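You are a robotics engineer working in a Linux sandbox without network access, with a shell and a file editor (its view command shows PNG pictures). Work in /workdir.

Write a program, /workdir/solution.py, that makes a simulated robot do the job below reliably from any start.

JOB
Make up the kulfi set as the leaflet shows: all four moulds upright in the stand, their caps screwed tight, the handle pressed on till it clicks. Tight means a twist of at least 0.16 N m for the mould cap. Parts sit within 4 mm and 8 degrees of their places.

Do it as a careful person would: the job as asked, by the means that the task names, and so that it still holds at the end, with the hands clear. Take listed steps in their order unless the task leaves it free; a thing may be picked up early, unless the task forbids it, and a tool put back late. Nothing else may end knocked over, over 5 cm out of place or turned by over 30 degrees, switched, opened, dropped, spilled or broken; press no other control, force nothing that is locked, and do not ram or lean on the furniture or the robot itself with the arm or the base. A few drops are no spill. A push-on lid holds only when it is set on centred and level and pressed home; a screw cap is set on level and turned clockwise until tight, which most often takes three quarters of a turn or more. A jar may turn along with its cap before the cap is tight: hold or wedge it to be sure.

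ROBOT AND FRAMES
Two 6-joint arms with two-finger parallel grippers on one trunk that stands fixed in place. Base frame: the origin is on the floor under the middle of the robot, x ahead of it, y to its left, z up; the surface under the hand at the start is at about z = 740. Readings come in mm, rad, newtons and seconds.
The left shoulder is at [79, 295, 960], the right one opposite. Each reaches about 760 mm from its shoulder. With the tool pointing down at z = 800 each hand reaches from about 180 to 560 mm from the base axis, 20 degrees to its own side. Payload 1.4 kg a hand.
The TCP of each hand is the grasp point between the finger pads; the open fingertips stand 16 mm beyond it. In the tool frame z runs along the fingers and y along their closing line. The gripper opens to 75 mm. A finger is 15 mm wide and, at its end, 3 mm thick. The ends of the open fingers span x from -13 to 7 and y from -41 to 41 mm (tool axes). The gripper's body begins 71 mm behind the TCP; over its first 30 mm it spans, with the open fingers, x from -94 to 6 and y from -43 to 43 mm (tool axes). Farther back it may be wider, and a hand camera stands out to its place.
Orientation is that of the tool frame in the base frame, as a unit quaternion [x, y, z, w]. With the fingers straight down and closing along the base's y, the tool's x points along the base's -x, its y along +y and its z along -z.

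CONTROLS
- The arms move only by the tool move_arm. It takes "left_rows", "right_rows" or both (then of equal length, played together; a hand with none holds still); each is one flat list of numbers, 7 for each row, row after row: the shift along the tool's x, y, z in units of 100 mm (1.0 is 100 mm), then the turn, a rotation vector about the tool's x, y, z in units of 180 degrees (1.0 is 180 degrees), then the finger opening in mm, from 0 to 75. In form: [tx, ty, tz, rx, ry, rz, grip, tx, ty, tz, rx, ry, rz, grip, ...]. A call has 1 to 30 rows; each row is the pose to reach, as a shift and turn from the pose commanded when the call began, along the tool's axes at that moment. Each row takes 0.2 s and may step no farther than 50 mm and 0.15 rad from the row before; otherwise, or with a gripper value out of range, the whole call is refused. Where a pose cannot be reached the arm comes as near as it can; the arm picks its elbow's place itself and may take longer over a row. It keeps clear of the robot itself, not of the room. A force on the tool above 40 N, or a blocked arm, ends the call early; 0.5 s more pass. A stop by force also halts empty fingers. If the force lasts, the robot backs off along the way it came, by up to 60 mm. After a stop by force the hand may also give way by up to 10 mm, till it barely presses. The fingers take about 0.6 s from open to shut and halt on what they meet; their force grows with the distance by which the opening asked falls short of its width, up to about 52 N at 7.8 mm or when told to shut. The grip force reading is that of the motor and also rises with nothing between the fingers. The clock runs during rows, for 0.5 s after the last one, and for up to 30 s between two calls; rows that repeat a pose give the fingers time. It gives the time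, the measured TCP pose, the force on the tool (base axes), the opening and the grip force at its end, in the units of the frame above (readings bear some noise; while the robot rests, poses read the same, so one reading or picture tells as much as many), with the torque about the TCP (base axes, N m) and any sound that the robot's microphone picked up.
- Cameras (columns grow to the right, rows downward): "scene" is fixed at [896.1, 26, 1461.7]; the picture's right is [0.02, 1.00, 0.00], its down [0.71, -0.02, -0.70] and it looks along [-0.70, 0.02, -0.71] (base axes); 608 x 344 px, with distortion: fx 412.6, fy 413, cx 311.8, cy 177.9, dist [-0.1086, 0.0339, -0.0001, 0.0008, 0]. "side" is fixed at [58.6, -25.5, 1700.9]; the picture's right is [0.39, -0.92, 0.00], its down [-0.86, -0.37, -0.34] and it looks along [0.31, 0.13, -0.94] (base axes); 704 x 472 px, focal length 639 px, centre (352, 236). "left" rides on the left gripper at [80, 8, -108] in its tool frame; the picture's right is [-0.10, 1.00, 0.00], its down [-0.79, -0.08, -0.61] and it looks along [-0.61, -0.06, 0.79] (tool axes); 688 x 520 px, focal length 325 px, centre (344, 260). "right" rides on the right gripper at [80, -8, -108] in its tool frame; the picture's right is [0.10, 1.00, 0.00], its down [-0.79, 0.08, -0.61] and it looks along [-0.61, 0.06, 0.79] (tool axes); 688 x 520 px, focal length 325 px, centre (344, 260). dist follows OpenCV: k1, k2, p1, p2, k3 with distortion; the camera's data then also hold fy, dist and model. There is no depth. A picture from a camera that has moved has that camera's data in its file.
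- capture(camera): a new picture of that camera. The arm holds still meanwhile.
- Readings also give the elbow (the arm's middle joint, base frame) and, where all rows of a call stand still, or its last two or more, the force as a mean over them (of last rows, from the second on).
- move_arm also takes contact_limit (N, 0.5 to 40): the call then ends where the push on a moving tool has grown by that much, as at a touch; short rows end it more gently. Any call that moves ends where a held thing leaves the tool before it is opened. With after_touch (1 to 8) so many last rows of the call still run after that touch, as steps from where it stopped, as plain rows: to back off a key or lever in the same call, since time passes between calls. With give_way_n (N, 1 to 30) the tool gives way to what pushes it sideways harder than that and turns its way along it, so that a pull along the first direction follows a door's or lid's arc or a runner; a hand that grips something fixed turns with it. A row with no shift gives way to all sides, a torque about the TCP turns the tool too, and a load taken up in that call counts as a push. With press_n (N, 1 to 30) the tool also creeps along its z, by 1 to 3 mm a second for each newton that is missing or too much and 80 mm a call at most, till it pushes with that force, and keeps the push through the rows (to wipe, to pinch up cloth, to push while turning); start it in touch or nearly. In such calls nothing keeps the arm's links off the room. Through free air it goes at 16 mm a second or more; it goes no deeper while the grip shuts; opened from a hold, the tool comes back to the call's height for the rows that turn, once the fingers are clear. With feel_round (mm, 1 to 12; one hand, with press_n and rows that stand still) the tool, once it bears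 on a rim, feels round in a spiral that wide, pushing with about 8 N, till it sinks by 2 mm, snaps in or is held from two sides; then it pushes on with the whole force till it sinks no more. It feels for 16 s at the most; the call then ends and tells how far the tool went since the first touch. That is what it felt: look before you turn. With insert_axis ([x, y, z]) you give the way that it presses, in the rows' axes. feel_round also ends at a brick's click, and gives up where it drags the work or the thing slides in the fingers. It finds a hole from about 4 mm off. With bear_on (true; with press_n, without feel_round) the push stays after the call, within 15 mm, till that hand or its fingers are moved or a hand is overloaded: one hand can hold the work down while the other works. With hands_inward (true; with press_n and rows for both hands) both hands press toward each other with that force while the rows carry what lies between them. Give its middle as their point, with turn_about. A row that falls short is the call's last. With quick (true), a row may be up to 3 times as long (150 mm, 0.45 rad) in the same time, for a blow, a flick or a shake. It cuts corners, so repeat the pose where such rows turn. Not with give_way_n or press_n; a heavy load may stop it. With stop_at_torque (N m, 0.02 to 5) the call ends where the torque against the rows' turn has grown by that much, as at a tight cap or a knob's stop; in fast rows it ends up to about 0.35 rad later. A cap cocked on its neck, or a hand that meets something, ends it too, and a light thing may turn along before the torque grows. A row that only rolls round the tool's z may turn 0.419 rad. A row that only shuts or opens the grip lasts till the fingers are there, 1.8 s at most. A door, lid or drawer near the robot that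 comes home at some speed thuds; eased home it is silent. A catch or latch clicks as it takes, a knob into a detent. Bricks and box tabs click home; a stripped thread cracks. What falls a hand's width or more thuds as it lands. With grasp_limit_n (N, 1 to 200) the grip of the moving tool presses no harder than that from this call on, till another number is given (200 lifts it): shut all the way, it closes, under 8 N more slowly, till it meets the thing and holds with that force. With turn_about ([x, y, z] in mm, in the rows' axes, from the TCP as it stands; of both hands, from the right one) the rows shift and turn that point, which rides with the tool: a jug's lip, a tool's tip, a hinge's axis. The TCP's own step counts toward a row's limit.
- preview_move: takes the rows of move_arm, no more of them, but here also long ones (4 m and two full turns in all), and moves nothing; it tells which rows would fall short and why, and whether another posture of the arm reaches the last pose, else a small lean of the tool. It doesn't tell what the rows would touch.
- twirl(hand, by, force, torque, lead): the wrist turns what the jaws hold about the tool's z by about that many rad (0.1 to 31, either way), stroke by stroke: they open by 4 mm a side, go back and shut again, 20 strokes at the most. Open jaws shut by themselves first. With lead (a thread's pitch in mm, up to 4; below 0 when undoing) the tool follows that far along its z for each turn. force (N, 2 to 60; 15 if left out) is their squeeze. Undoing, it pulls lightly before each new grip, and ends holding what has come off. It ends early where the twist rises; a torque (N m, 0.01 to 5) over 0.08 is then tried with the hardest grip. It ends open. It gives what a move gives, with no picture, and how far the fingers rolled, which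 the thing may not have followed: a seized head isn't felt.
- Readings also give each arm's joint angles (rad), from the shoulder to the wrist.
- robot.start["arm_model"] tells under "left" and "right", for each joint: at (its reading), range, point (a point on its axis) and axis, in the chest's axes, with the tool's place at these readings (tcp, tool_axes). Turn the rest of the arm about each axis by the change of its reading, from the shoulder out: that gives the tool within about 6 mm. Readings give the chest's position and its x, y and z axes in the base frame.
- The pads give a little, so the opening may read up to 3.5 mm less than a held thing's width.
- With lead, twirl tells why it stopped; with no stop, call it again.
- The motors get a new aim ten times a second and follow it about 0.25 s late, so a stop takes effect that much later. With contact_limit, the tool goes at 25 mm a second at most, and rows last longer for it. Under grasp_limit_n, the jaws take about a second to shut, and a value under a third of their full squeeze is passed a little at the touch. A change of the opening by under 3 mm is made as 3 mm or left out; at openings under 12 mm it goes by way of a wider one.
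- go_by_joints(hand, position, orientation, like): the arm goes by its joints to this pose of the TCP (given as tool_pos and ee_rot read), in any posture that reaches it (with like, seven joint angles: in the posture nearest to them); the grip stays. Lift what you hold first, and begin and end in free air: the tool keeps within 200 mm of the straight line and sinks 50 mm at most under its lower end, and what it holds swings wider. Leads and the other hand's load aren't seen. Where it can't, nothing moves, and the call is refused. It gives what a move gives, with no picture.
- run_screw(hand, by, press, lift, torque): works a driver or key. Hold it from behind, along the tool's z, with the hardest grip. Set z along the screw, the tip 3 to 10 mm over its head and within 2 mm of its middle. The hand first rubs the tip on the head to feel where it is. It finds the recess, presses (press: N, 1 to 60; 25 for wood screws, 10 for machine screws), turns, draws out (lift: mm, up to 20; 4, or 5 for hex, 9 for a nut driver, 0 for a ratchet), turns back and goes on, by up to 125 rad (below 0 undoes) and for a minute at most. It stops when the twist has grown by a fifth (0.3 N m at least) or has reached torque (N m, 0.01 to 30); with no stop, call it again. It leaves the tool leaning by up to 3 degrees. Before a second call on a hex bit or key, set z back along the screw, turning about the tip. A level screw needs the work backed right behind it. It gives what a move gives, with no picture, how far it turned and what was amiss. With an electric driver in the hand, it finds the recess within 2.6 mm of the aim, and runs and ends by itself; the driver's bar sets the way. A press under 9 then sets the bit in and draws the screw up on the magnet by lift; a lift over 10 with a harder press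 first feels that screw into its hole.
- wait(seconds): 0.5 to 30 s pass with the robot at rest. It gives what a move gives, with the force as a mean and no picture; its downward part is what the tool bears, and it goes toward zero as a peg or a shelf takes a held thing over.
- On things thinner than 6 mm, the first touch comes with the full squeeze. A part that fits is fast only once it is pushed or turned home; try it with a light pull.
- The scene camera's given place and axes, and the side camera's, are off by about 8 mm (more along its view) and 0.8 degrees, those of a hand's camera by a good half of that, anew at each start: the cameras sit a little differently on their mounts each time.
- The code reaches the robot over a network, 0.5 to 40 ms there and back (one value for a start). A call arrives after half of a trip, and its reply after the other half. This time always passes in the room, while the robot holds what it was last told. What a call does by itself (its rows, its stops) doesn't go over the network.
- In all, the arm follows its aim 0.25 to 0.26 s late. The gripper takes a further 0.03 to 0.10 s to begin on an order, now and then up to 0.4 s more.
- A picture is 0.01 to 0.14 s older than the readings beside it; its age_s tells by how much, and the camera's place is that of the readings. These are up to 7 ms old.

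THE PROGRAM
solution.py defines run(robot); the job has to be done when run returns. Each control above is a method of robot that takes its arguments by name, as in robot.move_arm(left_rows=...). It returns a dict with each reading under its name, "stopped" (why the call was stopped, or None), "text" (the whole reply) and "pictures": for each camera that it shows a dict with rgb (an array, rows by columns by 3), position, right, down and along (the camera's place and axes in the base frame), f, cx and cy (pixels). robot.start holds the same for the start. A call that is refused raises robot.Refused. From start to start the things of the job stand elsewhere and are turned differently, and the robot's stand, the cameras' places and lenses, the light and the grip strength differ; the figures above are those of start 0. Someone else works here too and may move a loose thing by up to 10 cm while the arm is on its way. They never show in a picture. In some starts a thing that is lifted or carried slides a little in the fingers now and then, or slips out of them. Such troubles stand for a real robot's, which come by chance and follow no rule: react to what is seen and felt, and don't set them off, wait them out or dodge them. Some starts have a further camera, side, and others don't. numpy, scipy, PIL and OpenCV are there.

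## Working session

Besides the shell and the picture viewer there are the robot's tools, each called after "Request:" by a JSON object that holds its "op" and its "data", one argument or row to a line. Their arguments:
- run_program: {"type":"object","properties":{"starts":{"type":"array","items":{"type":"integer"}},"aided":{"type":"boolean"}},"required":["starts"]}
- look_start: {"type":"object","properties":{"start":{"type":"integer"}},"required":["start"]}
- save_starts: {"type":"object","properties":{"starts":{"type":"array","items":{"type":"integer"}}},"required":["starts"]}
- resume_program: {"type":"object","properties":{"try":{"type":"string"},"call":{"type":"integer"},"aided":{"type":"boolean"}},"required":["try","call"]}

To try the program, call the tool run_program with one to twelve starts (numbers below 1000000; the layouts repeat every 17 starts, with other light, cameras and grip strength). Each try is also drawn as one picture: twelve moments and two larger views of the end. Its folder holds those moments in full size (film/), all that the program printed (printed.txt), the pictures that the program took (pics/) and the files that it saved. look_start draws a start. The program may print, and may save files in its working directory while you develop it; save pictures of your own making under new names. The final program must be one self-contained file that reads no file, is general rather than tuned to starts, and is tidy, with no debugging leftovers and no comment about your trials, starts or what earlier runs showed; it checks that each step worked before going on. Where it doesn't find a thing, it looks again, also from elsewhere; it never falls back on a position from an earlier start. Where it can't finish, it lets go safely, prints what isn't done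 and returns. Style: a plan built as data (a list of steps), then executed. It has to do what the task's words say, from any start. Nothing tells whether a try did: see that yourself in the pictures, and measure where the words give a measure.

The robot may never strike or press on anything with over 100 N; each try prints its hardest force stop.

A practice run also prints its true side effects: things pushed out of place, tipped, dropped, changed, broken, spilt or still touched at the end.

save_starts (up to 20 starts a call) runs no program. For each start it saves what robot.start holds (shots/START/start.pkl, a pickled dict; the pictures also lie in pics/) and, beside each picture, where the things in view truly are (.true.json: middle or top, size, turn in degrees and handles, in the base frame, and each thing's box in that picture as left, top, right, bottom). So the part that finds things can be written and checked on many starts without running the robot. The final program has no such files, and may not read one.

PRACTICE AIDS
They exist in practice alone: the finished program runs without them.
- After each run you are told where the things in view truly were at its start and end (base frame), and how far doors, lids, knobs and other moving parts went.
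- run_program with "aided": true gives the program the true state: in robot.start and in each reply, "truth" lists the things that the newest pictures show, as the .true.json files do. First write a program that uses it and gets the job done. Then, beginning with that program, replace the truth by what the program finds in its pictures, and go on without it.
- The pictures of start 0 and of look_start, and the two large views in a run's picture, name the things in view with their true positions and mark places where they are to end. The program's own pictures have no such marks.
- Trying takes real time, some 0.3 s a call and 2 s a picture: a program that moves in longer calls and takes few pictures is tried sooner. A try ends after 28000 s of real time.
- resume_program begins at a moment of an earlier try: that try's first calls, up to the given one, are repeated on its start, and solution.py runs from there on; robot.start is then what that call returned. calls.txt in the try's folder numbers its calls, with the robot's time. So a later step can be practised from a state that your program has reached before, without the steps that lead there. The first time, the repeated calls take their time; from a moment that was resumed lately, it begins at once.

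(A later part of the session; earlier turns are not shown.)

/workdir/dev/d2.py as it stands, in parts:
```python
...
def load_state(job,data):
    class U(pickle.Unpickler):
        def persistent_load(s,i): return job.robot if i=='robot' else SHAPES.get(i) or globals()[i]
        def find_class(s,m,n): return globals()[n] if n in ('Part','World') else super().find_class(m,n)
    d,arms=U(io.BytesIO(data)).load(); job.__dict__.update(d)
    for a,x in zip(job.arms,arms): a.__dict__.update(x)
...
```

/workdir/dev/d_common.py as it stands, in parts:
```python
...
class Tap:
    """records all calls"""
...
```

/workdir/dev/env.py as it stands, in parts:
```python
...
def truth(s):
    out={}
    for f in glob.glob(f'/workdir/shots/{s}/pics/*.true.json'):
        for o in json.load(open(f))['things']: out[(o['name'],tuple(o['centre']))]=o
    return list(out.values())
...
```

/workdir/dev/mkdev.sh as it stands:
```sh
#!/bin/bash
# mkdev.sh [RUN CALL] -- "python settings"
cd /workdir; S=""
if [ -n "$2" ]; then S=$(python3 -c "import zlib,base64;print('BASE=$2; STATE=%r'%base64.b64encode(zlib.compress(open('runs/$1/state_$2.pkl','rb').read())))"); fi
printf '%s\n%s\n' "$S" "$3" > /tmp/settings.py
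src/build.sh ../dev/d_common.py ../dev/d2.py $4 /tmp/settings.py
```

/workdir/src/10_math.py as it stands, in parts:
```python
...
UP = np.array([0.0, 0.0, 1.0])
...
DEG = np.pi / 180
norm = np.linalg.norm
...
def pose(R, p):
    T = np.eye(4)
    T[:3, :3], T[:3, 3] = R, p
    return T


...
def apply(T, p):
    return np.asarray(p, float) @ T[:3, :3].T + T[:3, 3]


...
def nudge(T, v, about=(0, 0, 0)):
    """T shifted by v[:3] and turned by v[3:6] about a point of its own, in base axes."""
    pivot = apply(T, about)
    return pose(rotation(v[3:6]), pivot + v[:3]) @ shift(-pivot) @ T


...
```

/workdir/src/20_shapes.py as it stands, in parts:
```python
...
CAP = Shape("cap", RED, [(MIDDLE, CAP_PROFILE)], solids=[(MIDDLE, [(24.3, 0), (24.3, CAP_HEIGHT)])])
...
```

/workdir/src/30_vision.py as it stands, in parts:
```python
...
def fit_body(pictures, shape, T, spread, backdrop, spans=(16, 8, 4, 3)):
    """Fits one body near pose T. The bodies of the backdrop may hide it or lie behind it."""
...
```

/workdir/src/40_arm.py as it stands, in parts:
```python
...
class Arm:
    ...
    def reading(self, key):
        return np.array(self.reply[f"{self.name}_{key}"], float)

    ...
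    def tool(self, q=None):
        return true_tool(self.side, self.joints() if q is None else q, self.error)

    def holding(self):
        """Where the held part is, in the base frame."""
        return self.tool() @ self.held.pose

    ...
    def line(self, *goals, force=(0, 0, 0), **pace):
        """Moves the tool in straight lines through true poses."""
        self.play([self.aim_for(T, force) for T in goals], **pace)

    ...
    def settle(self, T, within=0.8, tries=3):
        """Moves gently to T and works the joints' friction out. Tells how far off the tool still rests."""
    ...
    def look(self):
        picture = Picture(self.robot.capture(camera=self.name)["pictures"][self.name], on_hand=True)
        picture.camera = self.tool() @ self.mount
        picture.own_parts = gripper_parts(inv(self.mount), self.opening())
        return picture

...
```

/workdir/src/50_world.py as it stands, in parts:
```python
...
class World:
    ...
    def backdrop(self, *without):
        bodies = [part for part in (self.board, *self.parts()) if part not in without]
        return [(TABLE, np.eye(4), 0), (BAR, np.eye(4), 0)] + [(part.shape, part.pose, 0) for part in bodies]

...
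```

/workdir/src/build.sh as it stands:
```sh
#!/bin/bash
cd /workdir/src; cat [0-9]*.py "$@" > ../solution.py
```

View /tmp/m1.png

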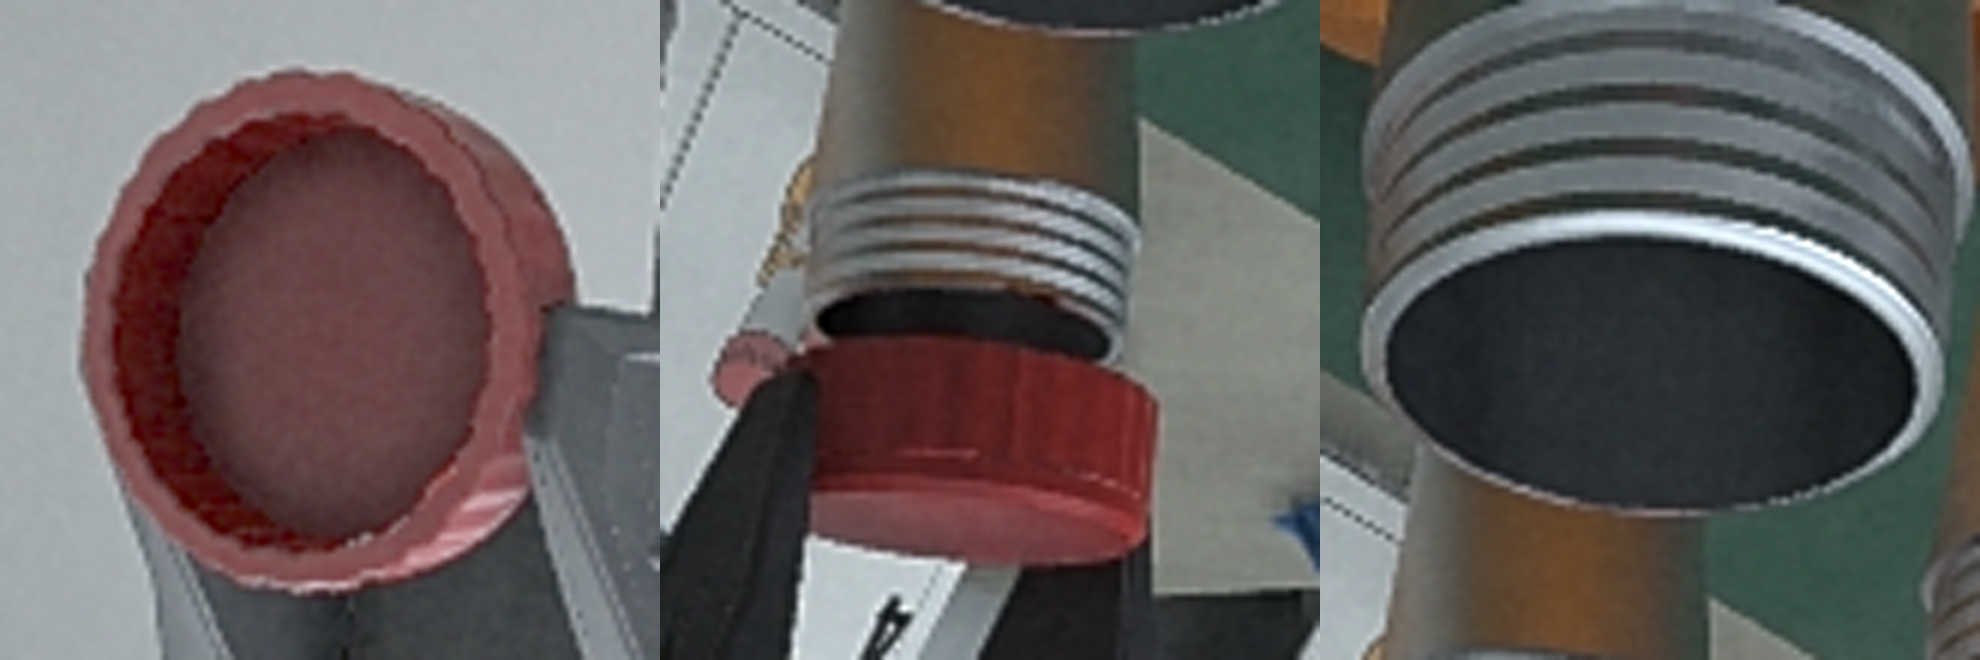

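```bash
cd /workdir; cat > dev/d3.py <<'E'
def run(robot):
    robot=Tap(robot); job=_Job(robot); load_state(job,zlib.decompress(base64.b64decode(STATE))); L,R=job.arms; w=job.world
    T=L.tool(); c=L.held.pose[:3,3]; u=T[:3,1]*(1,1,0); print('u',u)
    def near(n,p): return min(robot.truth[n],key=lambda o:norm(np.array(o['centre'])-p))
    def st(tag):
        p=L.look(); C=near('mould cap',T[:3,3]); M=near('kulfi mould',T[:3,3]); H=L.holding()
        f=fit_body([p],CAP,H,[2]*3+[.1]*3,w.backdrop(),(8,5,3,3)); H2=f.pose
        print(tag,'held',apply(H,(0,0,0)),np.degrees(H[:2,2]),'seen',H2[:3,3],np.degrees(H2[:2,2]),'F',L.reading('ft_force'),'cap',C['centre'],C['tilt'],C['yaw'],'mould',M['centre'],M['tilt'],M['yaw'],robot.truth['kulfi stand'][0]['centre'])
    at=lambda d,z,a: nudge(T,np.r_[d*u+z*UP,a*DEG*np.cross(UP,u)],c)
    st('hover')
    L.settle(at(4,0,10)); st('tilted')
    L.line(at(4,-7,10),force=-3*UP,mm=4,rest=1); st('down')
    for d in (1,-2,-5,-8):
        L.line(at(d,-7,10),force=-3*UP,mm=2,rest=1); st(f'd {d}')
    for a in (6,3,0,-3):
        L.line(at(-6,-9,a),force=-5*UP,mm=2,rad=.03,rest=1); st(f'a {a}')
    L.line(at(0,-9,0),force=-5*UP,mm=2,rad=.03,rest=1); st(f'back')
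    pickle.dump(robot.log,open('log.pkl','wb'))
E
dev/mkdev.sh 022_start0 201 "" ../dev/d3.py
```

```text
(no output)
```

Request:
{"op": "resume_program", "data": {
  "try": "022_start0",
  "call": 201,
  "aided": true
}}

```text
start 0: the program ran to its end; ended at 386 s after 24 calls; force stops 0; side effects: kulfi cap3 is still touched; picture: runs/024_start0/film.png
truly, at the start (base frame, mm): kulfi mould middle [298.0, 245.0, 768.0], turned -90.0 degrees; kulfi mould middle [298.0, 320.0, 768.0], turned -90.0 degrees; kulfi mould middle [433.0, 245.0, 768.0], turned -90.0 degrees; kulfi mould middle [433.0, 320.0, 768.0], turned -90.0 degrees; mould cap middle [282.0, 121.0, 760.0], turned 65.0 degrees; mould cap middle [363.0, -234.0, 760.0], turned -110.0 degrees; mould cap middle [456.0, -157.0, 760.0], turned 74.0 degrees; mould cap middle [289.0, -102.0, 760.0], turned 138.0 degrees; stand handle middle [266.0, -197.0, 763.0], turned -87.0 degrees; green kit board middle [365.0, 55.0, 750.0], turned -90.0 degrees; kulfi stand middle [415.0, 55.0, 779.0], turned -90.0 degrees; kulfi set leaflet middle [640.0, 60.0, 873.0], turned -94.0 degrees
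truly, at the end (base frame, mm): kulfi mould middle [408.0, 52.0, 805.0], turned -107.0 degrees; kulfi mould middle [407.0, -23.0, 804.0], turned -151.0 degrees; kulfi mould middle [331.0, -21.0, 804.0], turned -165.0 degrees; kulfi mould middle [332.0, 56.0, 804.0], turned -179.0 degrees; mould cap middle [282.0, 121.0, 760.0], turned 65.0 degrees; mould cap middle [363.0, -234.0, 760.0], turned -110.0 degrees; mould cap middle [456.0, -157.0, 760.0], turned 74.0 degrees; mould cap middle [407.0, 57.0, 862.0], turned -118.0 degrees; stand handle middle [267.0, -197.0, 764.0], turned -19.0 degrees; kulfi stand middle [369.0, 16.0, 779.0], turned -91.0 degrees; green kit board middle [365.0, 55.0, 750.0], turned -90.0 degrees; kulfi set leaflet middle [640.0, 60.0, 873.0], turned -94.0 degrees
u [-0.2  1.   0. ]
hover held [408.3  55.6 859.4] [0.2 0.1] seen [408.4  55.4 859.4] [-0.1  0.8] F [-2.6  1.4 -0.7] cap [408.0, 54.0, 868.0] 0 -118.0 mould [408.0, 53.0, 804.0] 0 -107.0 [369.0, 16.0, 779.0]
tilted held [407.3  59.6 859. ] [-2.5  9.7] seen [407.5  59.5 858.9] [-2.8  9.7] F [-0.8  0.3 -1.2] cap [407.0, 60.0, 867.0] 10 -118.0 mould [408.0, 53.0, 804.0] 0 -107.0 [369.0, 16.0, 779.0]
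down held [406.6  62.2 851. ] [-2.3  8.9] seen [406.7  62.  851. ] [-2. 10.] F [-0.1 -0.2  2.2] cap [406.0, 63.0, 860.0] 9 -118.0 mould [408.0, 53.0, 804.0] 0 -107.0 [369.0, 16.0, 779.0]
d 1 held [406.   60.8 850.9] [-2.1  8.8] seen [406.   60.6 851. ] [-1.5  9.7] F [-5.6  3.7  0.9] cap [406.0, 63.0, 860.0] 9 -118.0 mould [408.0, 53.0, 804.0] 0 -107.0 [369.0, 16.0, 779.0]
d -2 held [406.1  60.2 851. ] [-2.   8.8] seen [406.2  60.  851. ] [-1.6  9.6] F [-2.9  2.4  1.1] cap [406.0, 62.0, 860.0] 9 -118.0 mould [408.0, 53.0, 805.0] 1 -107.0 [369.0, 16.0, 779.0]
d -5 held [406.3  58.1 851.1] [-1.9  8.6] seen [406.4  57.9 851.1] [-1.4  9.4] F [-2.7  2.4  1.7] cap [407.0, 60.0, 861.0] 9 -118.0 mould [408.0, 52.0, 805.0] 2 -107.0 [369.0, 16.0, 779.0]
d -8 held [406.7  57.  851.5] [-1.8  8.4] seen [406.8  56.8 851.5] [-1.3  9.2] F [-2.5  2.4  2.4] cap [407.0, 59.0, 861.0] 8 -118.0 mould [408.0, 52.0, 805.0] 3 -107.0 [369.0, 16.0, 779.0]
a 6 held [407.   56.9 851.3] [-0.9  4.9] seen [407.3  56.8 851.2] [-0.2  6. ] F [-3.   2.8  4.3] cap [407.0, 58.0, 861.0] 5 -118.0 mould [408.0, 52.0, 805.0] 3 -107.0 [369.0, 16.0, 779.0]
a 3 held [407.2  57.  851.6] [-0.3  2. ] seen [407.2  57.  851.6] [0.9 2.9] F [-3.5  2.   4.8] cap [407.0, 58.0, 861.0] 2 -118.0 mould [408.0, 52.0, 805.0] 3 -107.0 [369.0, 16.0, 779.0]
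a 0 held [407.6  57.  851.9] [ 0.6 -0.8] seen [407.8  57.  851.7] [ 1.4 -0.3] F [-3.6  2.2  4. ] cap [408.0, 57.0, 862.0] 1 -118.0 mould [408.0, 52.0, 805.0] 3 -107.0 [369.0, 16.0, 779.0]
a -3 held [407.7  56.8 852.8] [ 1.4 -3.6] seen [407.9  56.8 852.7] [ 1.9 -2.9] F [-4.   4.1  4.2] cap [408.0, 56.0, 863.0] 4 -118.0 mould [408.0, 52.0, 805.0] 3 -107.0 [369.0, 16.0, 779.0]
back held [407.9  58.5 851.6] [ 0.  -0.7] seen [408.1  58.5 851.3] [ 0.6 -0.3] F [-0.4 -0.5  5.2] cap [407.0, 57.0, 862.0] 1 -118.0 mould [408.0, 52.0, 805.0] 3 -107.0 [369.0, 16.0, 779.0]
```

```bash
cd /workdir && ls -la . src dev && wc -l src/*.py
```

```text
.:
total 132
drwxr-xr-x  8 agent agent  4096 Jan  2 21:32 .
drwxr-xr-x 22 root  root   4096 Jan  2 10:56 ..
drwxr-xr-x  2 agent agent  4096 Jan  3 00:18 dev
drwxr-xr-x  2 agent agent  4096 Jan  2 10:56 pics
drwxr-xr-x 27 agent agent  4096 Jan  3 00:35 runs
drwxr-xr-x 19 agent agent  4096 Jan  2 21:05 shots
-rw-r--r--  1 agent agent 95855 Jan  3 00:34 solution.py
drwxr-xr-x  2 agent agent  4096 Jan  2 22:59 src
drwxr-xr-x  3 agent agent  4096 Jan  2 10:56 start0

dev:
total 288
drwxr-xr-x 2 agent agent   4096 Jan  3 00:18 .
drwxr-xr-x 8 agent agent   4096 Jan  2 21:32 ..
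-rw-r--r-- 1 agent agent   4204 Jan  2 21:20 ba.py
-rw-r--r-- 1 agent agent   1416 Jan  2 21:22 ba2.py
-rw-r--r-- 1 agent agent   1989 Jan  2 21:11 base0.py
-rw-r--r-- 1 agent agent    718 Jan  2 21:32 cal0.py
-rw-r--r-- 1 agent agent 113140 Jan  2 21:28 cal1.pkl
-rw-r--r-- 1 agent agent    817 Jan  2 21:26 cal1.py
-rw-r--r-- 1 agent agent   2080 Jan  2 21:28 cal2.py
-rw-r--r-- 1 agent agent    689 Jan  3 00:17 calls.py
-rw-r--r-- 1 agent agent    736 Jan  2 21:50 chain.py
-rw-r--r-- 1 agent agent    598 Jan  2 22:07 cmd.py
-rw-r--r-- 1 agent agent    841 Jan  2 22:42 d1.py
-rw-r--r-- 1 agent agent   3850 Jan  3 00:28 d2.py
-rw-r--r-- 1 agent agent   1219 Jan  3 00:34 d3.py
-rw-r--r-- 1 agent agent   1812 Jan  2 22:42 d_common.py
-rw-r--r-- 1 agent agent   1270 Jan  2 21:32 dbg.py
-rw-r--r-- 1 agent agent   2756 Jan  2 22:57 dry.py
-rw-r--r-- 1 agent agent   1249 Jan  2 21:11 e1.py
-rw-r--r-- 1 agent agent   1017 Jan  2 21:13 e2.py
-rw-r--r-- 1 agent agent    845 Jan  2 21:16 e3.py
-rw-r--r-- 1 agent agent    971 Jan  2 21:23 e4.py
-rw-r--r-- 1 agent agent    529 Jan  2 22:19 env.py
-rw-r--r-- 1 agent agent   1719 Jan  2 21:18 fing.py
-rw-r--r-- 1 agent agent    748 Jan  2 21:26 geo.json
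-rw-r--r-- 1 agent agent   3315 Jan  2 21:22 geo.py
-rw-r--r-- 1 agent agent   2020 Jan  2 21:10 kin.py
-rw-r--r-- 1 agent agent    916 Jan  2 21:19 lib.py
-rwxr-xr-x 1 agent agent     89 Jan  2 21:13 mk.sh
-rwxr-xr-x 1 agent agent    348 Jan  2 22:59 mkdev.sh
-rw-r--r-- 1 agent agent    771 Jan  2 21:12 mont.py
-rw-r--r-- 1 agent agent   2989 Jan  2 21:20 mounts.pkl
-rw-r--r-- 1 agent agent   1458 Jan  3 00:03 off.py
-rw-r--r-- 1 agent agent   2160 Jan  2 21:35 p1.py
-rw-r--r-- 1 agent agent   1815 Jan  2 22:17 p2.py
-rw-r--r-- 1 agent agent    681 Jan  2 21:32 precal.py
-rw-r--r-- 1 agent agent    769 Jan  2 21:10 reach.py
-rw-r--r-- 1 agent agent   1360 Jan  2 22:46 replay.py
-rw-r--r-- 1 agent agent   1427 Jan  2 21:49 stiff.py
-rw-r--r-- 1 agent agent    870 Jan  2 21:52 stiff2.py
-rw-r--r-- 1 agent agent    959 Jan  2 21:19 t1.py
-rw-r--r-- 1 agent agent   8913 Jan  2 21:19 vis.py

src:
total 104
drwxr-xr-x 2 agent agent  4096 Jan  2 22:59 .
drwxr-xr-x 8 agent agent  4096 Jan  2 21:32 ..
-rw-r--r-- 1 agent agent  5804 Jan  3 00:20 10_math.py
-rw-r--r-- 1 agent agent  9545 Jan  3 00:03 20_shapes.py
-rw-r--r-- 1 agent agent 12551 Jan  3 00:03 30_vision.py
-rw-r--r-- 1 agent agent  7897 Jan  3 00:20 40_arm.py
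-rw-r--r-- 1 agent agent 11676 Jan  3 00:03 50_world.py
-rw-r--r-- 1 agent agent 14930 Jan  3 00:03 60_workplace.py
-rw-r--r-- 1 agent agent 15277 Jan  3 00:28 70_job.py
-rw-r--r-- 1 agent agent  1977 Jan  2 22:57 90_run.py
-rwxr-xr-x 1 agent agent    65 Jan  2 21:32 build.sh
  175 src/10_math.py
  173 src/20_shapes.py
  223 src/30_vision.py
  170 src/40_arm.py
  227 src/50_world.py
  276 src/60_workplace.py
  320 src/70_job.py
   51 src/90_run.py
 1615 total
```

```bash
cd /workdir && cat src/10_math.py src/20_shapes.py
```

```text
"""Make up the kulfi set: moulds into the stand, caps screwed tight, handle pressed on.

The arms first calibrate themselves against the kit board with their own cameras. Every
part is then found by fitting its shape to pictures, just before it is touched, and every
step is checked afterwards. Lengths are in mm, angles in rad, poses are 4 x 4 matrices.
"""
import collections
import functools
import itertools

import cv2
import numpy as np
from scipy.optimize import least_squares
from scipy.spatial import ConvexHull
from scipy.spatial.transform import Rotation

# ---------------------------------------------------------------- geometry

UP = np.array([0.0, 0.0, 1.0])
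DOWN = np.diag([-1.0, 1.0, -1.0])
DEG = np.pi / 180
norm = np.linalg.norm


def unit(v):
    v = np.asarray(v, float)
    return v / (norm(v, axis=-1, keepdims=True) + 1e-12)


def rx(a):
    c, s = np.cos(a), np.sin(a)
    return np.array([[1, 0, 0], [0, c, -s], [0, s, c]])


def ry(a):
    c, s = np.cos(a), np.sin(a)
    return np.array([[c, 0, s], [0, 1, 0], [-s, 0, c]])


def rz(a):
    c, s = np.cos(a), np.sin(a)
    return np.array([[c, -s, 0], [s, c, 0], [0, 0, 1]])


def rotation(vector):
    return cv2.Rodrigues(np.array(vector, float))[0]


def rotvec(R):
    return Rotation.from_matrix(R).as_rotvec()


def pose(R, p):
    T = np.eye(4)
    T[:3, :3], T[:3, 3] = R, p
    return T


def shift(*p):
    return pose(np.eye(3), np.ravel(p))


def inv(T):
    return pose(T[:3, :3].T, -T[:3, :3].T @ T[:3, 3])


def apply(T, p):
    return np.asarray(p, float) @ T[:3, :3].T + T[:3, 3]


def twist(v):
    return pose(rotation(v[3:6]), v[:3])


def untwist(T):
    return np.r_[T[:3, 3], rotvec(T[:3, :3])]


def angle(a, b):
    return np.arccos(np.clip(unit(a) @ unit(b), -1, 1))


def swing(a, b):
    """The shortest rotation that takes direction a to direction b."""
    return rotation(unit(np.cross(a, b)) * angle(a, b))


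def nudge(T, v, about=(0, 0, 0)):
    """T shifted by v[:3] and turned by v[3:6] about a point of its own, in base axes."""
    pivot = apply(T, about)
    return pose(rotation(v[3:6]), pivot + v[:3]) @ shift(-pivot) @ T


def raised(T, height):
    return shift(0, 0, height) @ T


def between(path, step):
    """Points along a path, after its first, no farther apart than step in any coordinate."""
    return [a + (b - a) * s for a, b in zip(path, path[1:])
            for s in np.linspace(0, 1, 2 + int(abs(b - a).max() / step))[1:]]


def ramp(x, zero, one):
    return np.clip((x - zero) / (one - zero), 0, 1)


# ---------------------------------------------------------------- kinematics of an arm

SIDES = {"left": 1.0, "right": -1.0}
UPPER_ARM, FOREARM, FOREARM_BEND, WRIST = 264.0, 252.24, 0.2402, 73.9
WRIST_TO_TCP = np.array([43.6, 0.0, 166.6])
JOINT_MIN = np.array([-2.583, -1.536, 0.035, -1.536, 0.035, -2.059])
JOINT_MAX = np.array([3.019, 2.059, 3.054, 1.536, 3.107, 2.059])


def arm_base(side):
    return np.array([60.0, 300.0 * side, 960.0])


def forward(side, q):
    """Tool pose, the points shoulder / elbow / forearm end / wrist, and the wrist's axes."""
    yaw = rz(-side * q[0])
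    shoulder = arm_base(side) + 20 * yaw[:, 0]
    elbow = shoulder + UPPER_ARM * yaw @ ry(q[1])[:, 2]
    forearm = elbow + FOREARM * yaw @ ry(q[1] + q[2] - FOREARM_BEND)[:, 2]
    pitch = yaw @ ry(q[1] + q[2] + q[3])
    wrist = forearm + WRIST * pitch[:, 2]
    R = pitch @ rx(-side * (q[4] - np.pi / 2)) @ rz(-side * q[5])
    return pose(R, wrist + R @ WRIST_TO_TCP), np.array([shoulder, elbow, forearm, wrist]), pitch


def inverse(side, T):
    """Joint angles for a tool pose, and the room left to the nearest limit (< 0: no reach)."""
    R = T[:3, :3]
    w = T[:3, 3] - R @ WRIST_TO_TCP - arm_base(side)
    yaw = np.arctan2(w[1], w[0])
    M = rz(-yaw) @ R
    lean = np.arcsin(np.clip(M[1, 2], -1, 1))
    pitch = np.arctan2(M[0, 2], M[2, 2]) % (2 * np.pi)
    roll = (ry(pitch) @ rx(-lean)).T @ M
    out, up = np.hypot(w[0], w[1]) - 20 - WRIST * np.sin(pitch), w[2] - WRIST * np.cos(pitch)
    span = np.hypot(out, up)
    bend = np.arccos(np.clip((span**2 - UPPER_ARM**2 - FOREARM**2) / (2 * UPPER_ARM * FOREARM), -1, 1))
    q1 = np.arctan2(out, up) - np.arctan2(FOREARM * np.sin(bend), UPPER_ARM + FOREARM * np.cos(bend))
    q2 = bend + FOREARM_BEND
    q = np.array([-side * yaw, q1, q2, pitch - q1 - q2, np.pi / 2 + side * lean,
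                  -side * np.arctan2(roll[1, 0], roll[0, 0])])
    return q, min((q - JOINT_MIN).min(), (JOINT_MAX - q).min(), (UPPER_ARM + FOREARM - span) / 100)


# An arm's errors: its base (6), its joints' zeros (6), its tool (6), the sag of two wrist joints (2).
ERROR_MEAN = np.r_[np.zeros(18), 0.008, 0.008]
ERROR_SPREAD = np.r_[15, 15, 8, [0.015] * 3, [0.01] * 3, 0.05, 0.05, 0.04, [3.0] * 3, [0.01] * 3, 0.004, 0.004]
JOINT_STIFFNESS = np.array([80.0, 80.0, 80.0, 10.0, 10.0, 10.0])


def deflection(side, q, force):
    """How far the joints' aims must lie beyond q for the tool to push with a force (N, base axes)."""
    levers = np.array([forward(side, q + d)[0] - forward(side, q)[0] for d in np.eye(6) * 1e-4])[:, :3, 3] * 10
    return levers @ force / JOINT_STIFFNESS


def true_tool(side, q, error):
    """Where the tool truly is when the joints read q."""
    T, (_, _, forearm, wrist), pitch = forward(side, q)
    hand, middle = apply(T, (-40, 0, -100)), (forearm + wrist) / 2
    lever = lambda arm, axis: (axis[1] * arm[0] - axis[0] * arm[1]) * 0.0098
    sag = np.zeros(6)
    sag[3] = error[18] * lever(0.9 * (hand - forearm) + 0.6 * (middle - forearm), pitch[:, 1])
    sag[4] = error[19] * lever(0.9 * (hand - wrist), -side * pitch[:, 0])
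    base = nudge(shift(arm_base(side)), error[:6]) @ shift(-arm_base(side))
    return base @ forward(side, q + error[6:12] + sag)[0] @ twist(error[12:18])


# ---------------------------------------------------------------- shapes

NOTHING, GREEN, ORANGE, RED, GREY, MIRROR, DARK = range(7)
BLOCK_EDGES = [(i + a, (i + b) % 4 + c) for i in range(4) for a, b, c in ((0, 1, 0), (4, 1, 4), (0, 0, 4))]


def box(low, high, turn=0.0):
    quad = [(low[0], low[1]), (high[0], low[1]), (high[0], high[1]), (low[0], high[1])]
    return np.array([(x, y, z) for z in (low[2], high[2]) for x, y in quad], float) @ rz(turn).T


def corner_gap(beyond):
    """Distance to a body from how far points lie beyond its sides in each direction."""
    return norm(np.maximum(beyond, 0), axis=1) + np.minimum(beyond.max(1), 0)


class Shape:
    """A body of one colour: profiles (r, z) turned about upright axes, and convex blocks.

    solids are the simpler profiles that the hands keep clear of.
    """

    def __init__(self, name, colour, lathes=(), blocks=(), solids=()):
        self.name, self.colour = name, colour
        self.solids = [(np.array(at), *np.array(profile, float).T) for at, profile in solids]
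        self.cones = np.array([(*at, *a, *b) for at, profile in lathes
                               for a, b in zip(profile, profile[1:])], float).reshape(-1, 6)
        self.planes = [ConvexHull(block).equations for block in blocks]
        points, steps, flanks = [], [], []
        for at, profile in lathes:
            for r, z in sorted(set(profile)):
                if r > 0:
                    a = np.linspace(0, 2 * np.pi, int(np.clip(r * 2.2, 16, 110)), endpoint=False)
                    points.append(np.c_[np.cos(a), np.sin(a), 0 * a] * r + (*at, z))
                    steps.append(np.c_[-np.sin(a), np.cos(a), 0 * a] * 2 * np.pi * r / len(a))
        for block in blocks:
            for i, j in BLOCK_EDGES:
                edge = block[j] - block[i]
                n = int(np.clip(norm(edge) / 2.5, 2, 70))
                points.append(block[i] + (np.arange(n)[:, None] + 0.5) / n * edge)
                steps.append(np.tile(edge / n, (n, 1)))
        for x, y, r0, z0, r1, z1 in self.cones:
            n = int(abs(z1 - z0) / 2.5)
            flanks += [(x, y, r0 + s * (r1 - r0), z0 + s * (z1 - z0), (r1 - r0) / (z1 - z0), abs(z1 - z0) / n, side)
                       for s in (np.arange(n) + 0.5) / max(n, 1) for side in (1, -1)]
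        self.points, self.steps = np.vstack(points), np.vstack(steps)
        self.flanks = np.array(flanks).reshape(-1, 7)
        low, high = self.points.min(0), self.points.max(0)
        self.centre, self.radius = (low + high) / 2, norm(high - low) / 2 + 1

    def outline(self, eye):
        """Points on all edges and on the flanks as seen from eye, each with a step along its line."""
        x, y, r, z, slope, dz, side = self.flanks.T
        ex, ey = eye[0] - x, eye[1] - y
        graze = np.clip((r + slope * (eye[2] - z)) / (np.hypot(ex, ey) + 1e-9), -1, 1)
        a = np.arctan2(ey, ex) + side * np.arccos(graze)
        c, s = np.cos(a), np.sin(a)
        return (np.vstack([self.points, np.c_[x + r * c, y + r * s, z]]),
                np.vstack([self.steps, np.c_[slope * c * dz, slope * s * dz, dz]]))

    def depth(self, eye, rays):
        """How far each ray from eye goes before it meets the body."""
        result = np.full(len(rays), np.inf)
        to_centre = self.centre - eye
        near = np.flatnonzero(to_centre @ to_centre - (rays @ to_centre) ** 2 < self.radius**2)
        d, best = rays[near], result[near]
        with np.errstate(all="ignore"):
            if len(self.cones):
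                x, y, r0, z0, r1, z1 = self.cones.T
                height = np.where(abs(z1 - z0) < 0.02, 0.02, z1 - z0)
                slope = (r1 - r0) / height
                ex, ey, er = eye[0] - x, eye[1] - y, r0 + slope * (eye[2] - z0)
                dx, dy, dz = d[:, :1], d[:, 1:2], d[:, 2:]
                a, b = dx * dx + dy * dy - (slope * dz) ** 2, ex * dx + ey * dy - er * slope * dz
                root = np.sqrt(b * b - a * (ex * ex + ey * ey - er * er))
                for t in ((-b - root) / a, (-b + root) / a):
                    s = (eye[2] + t * dz - z0) / height
                    best = np.minimum(best, np.where((s >= 0) & (s <= 1) & (t > 0), t, np.inf).min(1))
            for planes in self.planes:
                rate = d @ planes[:, :3].T
                t = -(planes[:, :3] @ eye + planes[:, 3]) / rate
                enter, leave = np.where(rate < 0, t, -np.inf).max(1), np.where(rate > 0, t, np.inf).min(1)
                best = np.minimum(best, np.where((enter < leave) & (enter > 0), enter, np.inf))
        result[near] = best
        return result

    def gap(self, points):
        """How far each point is from the body."""
        gaps = []
        for at, r, z in self.solids:
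            out = np.hypot(*(points[:, :2] - at).T) - np.interp(points[:, 2], z, r)
            gaps.append(corner_gap(np.c_[out, np.maximum(z[0] - points[:, 2], points[:, 2] - z[-1])]))
        return np.min(gaps, 0)


TABLE_Z, BOARD_Z = 740.0, 752.0
BOARD_HALF = np.array([150.0, 320.0])
MIDDLE = (0, 0)
RING_TURNS = np.array([45, 135, 225, 315]) * DEG
RINGS = [(54 * np.cos(a), 54 * np.sin(a)) for a in RING_TURNS]
STAND_RADIUS, CUP_FLOOR, RING_TOP, PEG_TOP = 80.2, 3.0, 43.6, 54.0
MOULD_LENGTH, CAP_HEIGHT, HANDLE_LENGTH = 96.5, 16.0, 97.4
MOULD_PROFILE = [(0, 0), (10.8, 0), (20.6, 80.7), (20.6, 84.5), (19.6, 85), (19.6, MOULD_LENGTH), (0, MOULD_LENGTH)]
CAP_PROFILE = [(0, 0.5), (24.1, 0.5), (24.1, 15.1), (23.6, 15.6), (0, 15.6)]
HANDLE_PROFILE = [(0, 0), (9, 0), (9, 12.6), (6.2, 19.5), (6.2, 71.9), (13.2, 78.4), (13.2, 92),
                  (9.4, HANDLE_LENGTH), (0, HANDLE_LENGTH)]

TABLE = Shape("table", GREY, blocks=[box((150, -900, TABLE_Z - 5), (900, 900, TABLE_Z))])
# The robot's own fixed parts as boxes: the bar under the arms, the two shoulders, the post.
TRUNK = np.array([[(-80, -433.3, 793.5), (162, 433.3, 857)], [(0, 240, 857), (120, 360, 1020)],
                  [(0, -360, 857), (120, -240, 1020)], [(-60, -40, 857), (20, 40, 1700)]], float)
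BAR = Shape("bar", DARK, blocks=[box(*TRUNK[0])])
BOARD = Shape("kit board", GREEN, blocks=[box((-147.8, -317.8, -1), (147.8, 317.8, -0.5))])
STAND = Shape(
    "stand", ORANGE,
    [(MIDDLE, [(STAND_RADIUS, 1.8), (STAND_RADIUS, 2.8), (0, 2.8)]),
     (MIDDLE, [(9.3, 2.8), (9.3, RING_TOP), (4, RING_TOP), (4, PEG_TOP), (0, PEG_TOP)])]
    + [(at, [(16.25, 39), (21.8, 39), (21.8, RING_TOP), (16.25, RING_TOP), (16.25, 39)]) for at in RINGS],
    [block for a in RING_TURNS
     for block in (box((5, -2.7, 39), (33, 2.7, RING_TOP), a), box((72.1, -3.8, 2.8), (75, 3.8, 39), a))],
    [(MIDDLE, [(STAND_RADIUS, 0), (STAND_RADIUS, 3)]), (MIDDLE, [(30, 0), (30, RING_TOP)]),
     (MIDDLE, [(4, 0), (4, PEG_TOP)])] + [(at, [(22, 0), (22, RING_TOP)]) for at in RINGS])
MOULD = Shape("mould", MIRROR, [(MIDDLE, MOULD_PROFILE)],
              solids=[(MIDDLE, [(10.8, 0), (20.6, 80.7), (20.6, MOULD_LENGTH)])])
CAP = Shape("cap", RED, [(MIDDLE, CAP_PROFILE)], solids=[(MIDDLE, [(24.3, 0), (24.3, CAP_HEIGHT)])])
HANDLE = Shape("handle", ORANGE, [(MIDDLE, HANDLE_PROFILE)],
               solids=[(MIDDLE, [(9, 0), (9, 13), (6.5, 22), (6.5, 64), (13.2, 77), (13.2, HANDLE_LENGTH)])])

# How a loose part lies on a level surface: the angle of its axis from upright, the height of its middle.
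RESTING = {STAND: (0.0, STAND.centre[2]), CAP: (0.0, CAP.centre[2]),
           MOULD: (83 * DEG, 16.3), HANDLE: (87.3 * DEG, 11.5)}

# The board has four cradles of low chocks for the moulds, and a stud.
CRADLES = [(x, y) for x in (-66.5, 68.5) for y in (190, 265)]
CHOCKS = np.array([(x + dx, y + side * dy, 3.5) for x, y in CRADLES for dx, dy in ((-30, 15), (20, 20.5))
                   for side in (1, -1)] + [(-84, -193, 5)])

# A finger's cross-sections along the tool: z, back edge x, inner face y, outer face y.
FINGER_FRONT = 4.9
FINGER_SECTIONS = np.array([(14, -7.5, -0.3, 2.2), (-12.5, -31.3, 0.7, 7.05),
                            (-46, -66.5, 4.5, 21.2), (-62, -90, 4.5, 26)])


def finger(side, first, last):
    quads = [[(FINGER_FRONT, side * inner, z), (FINGER_FRONT, side * outer, z),
              (back, side * outer, z), (back, side * inner, z)] for z, back, inner, outer in FINGER_SECTIONS]
    return Shape("finger", DARK, blocks=[np.array(quads[i] + quads[i + 1]) for i in range(first, last)])


FINGERS = {side: (finger(side, 0, 2), finger(side, 2, 3)) for side in (1, -1)}
GRIPPER_BODY = Shape("gripper", DARK, blocks=[box((-92, -70, -130), (6, 70, -56))])


def gripper_parts(tool, opening, weight=0):
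    parts = [(GRIPPER_BODY, tool, 0)]
    for side, (tip, root) in FINGERS.items():
        at = tool @ shift(0, side * opening / 2, 0)
        parts += [(tip, at, weight), (root, at, 0)]
    return parts


@functools.lru_cache(None)
def hand_balls(side, opening):
    """Balls (x, y, z, radius; tool frame) that cover the fingers, the gripper and its camera."""
    balls = []
    for z in (15, 9, 2, -6, -15, -25, -35, -46, -55, -63):
        back, *faces = (np.interp(-z, -FINGER_SECTIONS[:, 0], column) for column in FINGER_SECTIONS.T[1:])
        balls += [(x, way * (opening / 2 + y), z, 0) for way in (1, -1) for y in faces
                  for x in np.linspace(FINGER_FRONT + 1, back - 1, 3 + int(-back / 15))]
    balls += [(x, y, -83, 14) for x in np.linspace(-82, -6, 5) for y in np.linspace(-36, 36, 5)]
    balls += [(-43.6, 0, z, 38) for z in (-115, -145)]
    balls += [(x, side * 8, -108, 9) for x in (10, 25, 40, 55)] + [(84, side * 8, -113, 20)]
    return np.array(balls, float)
```

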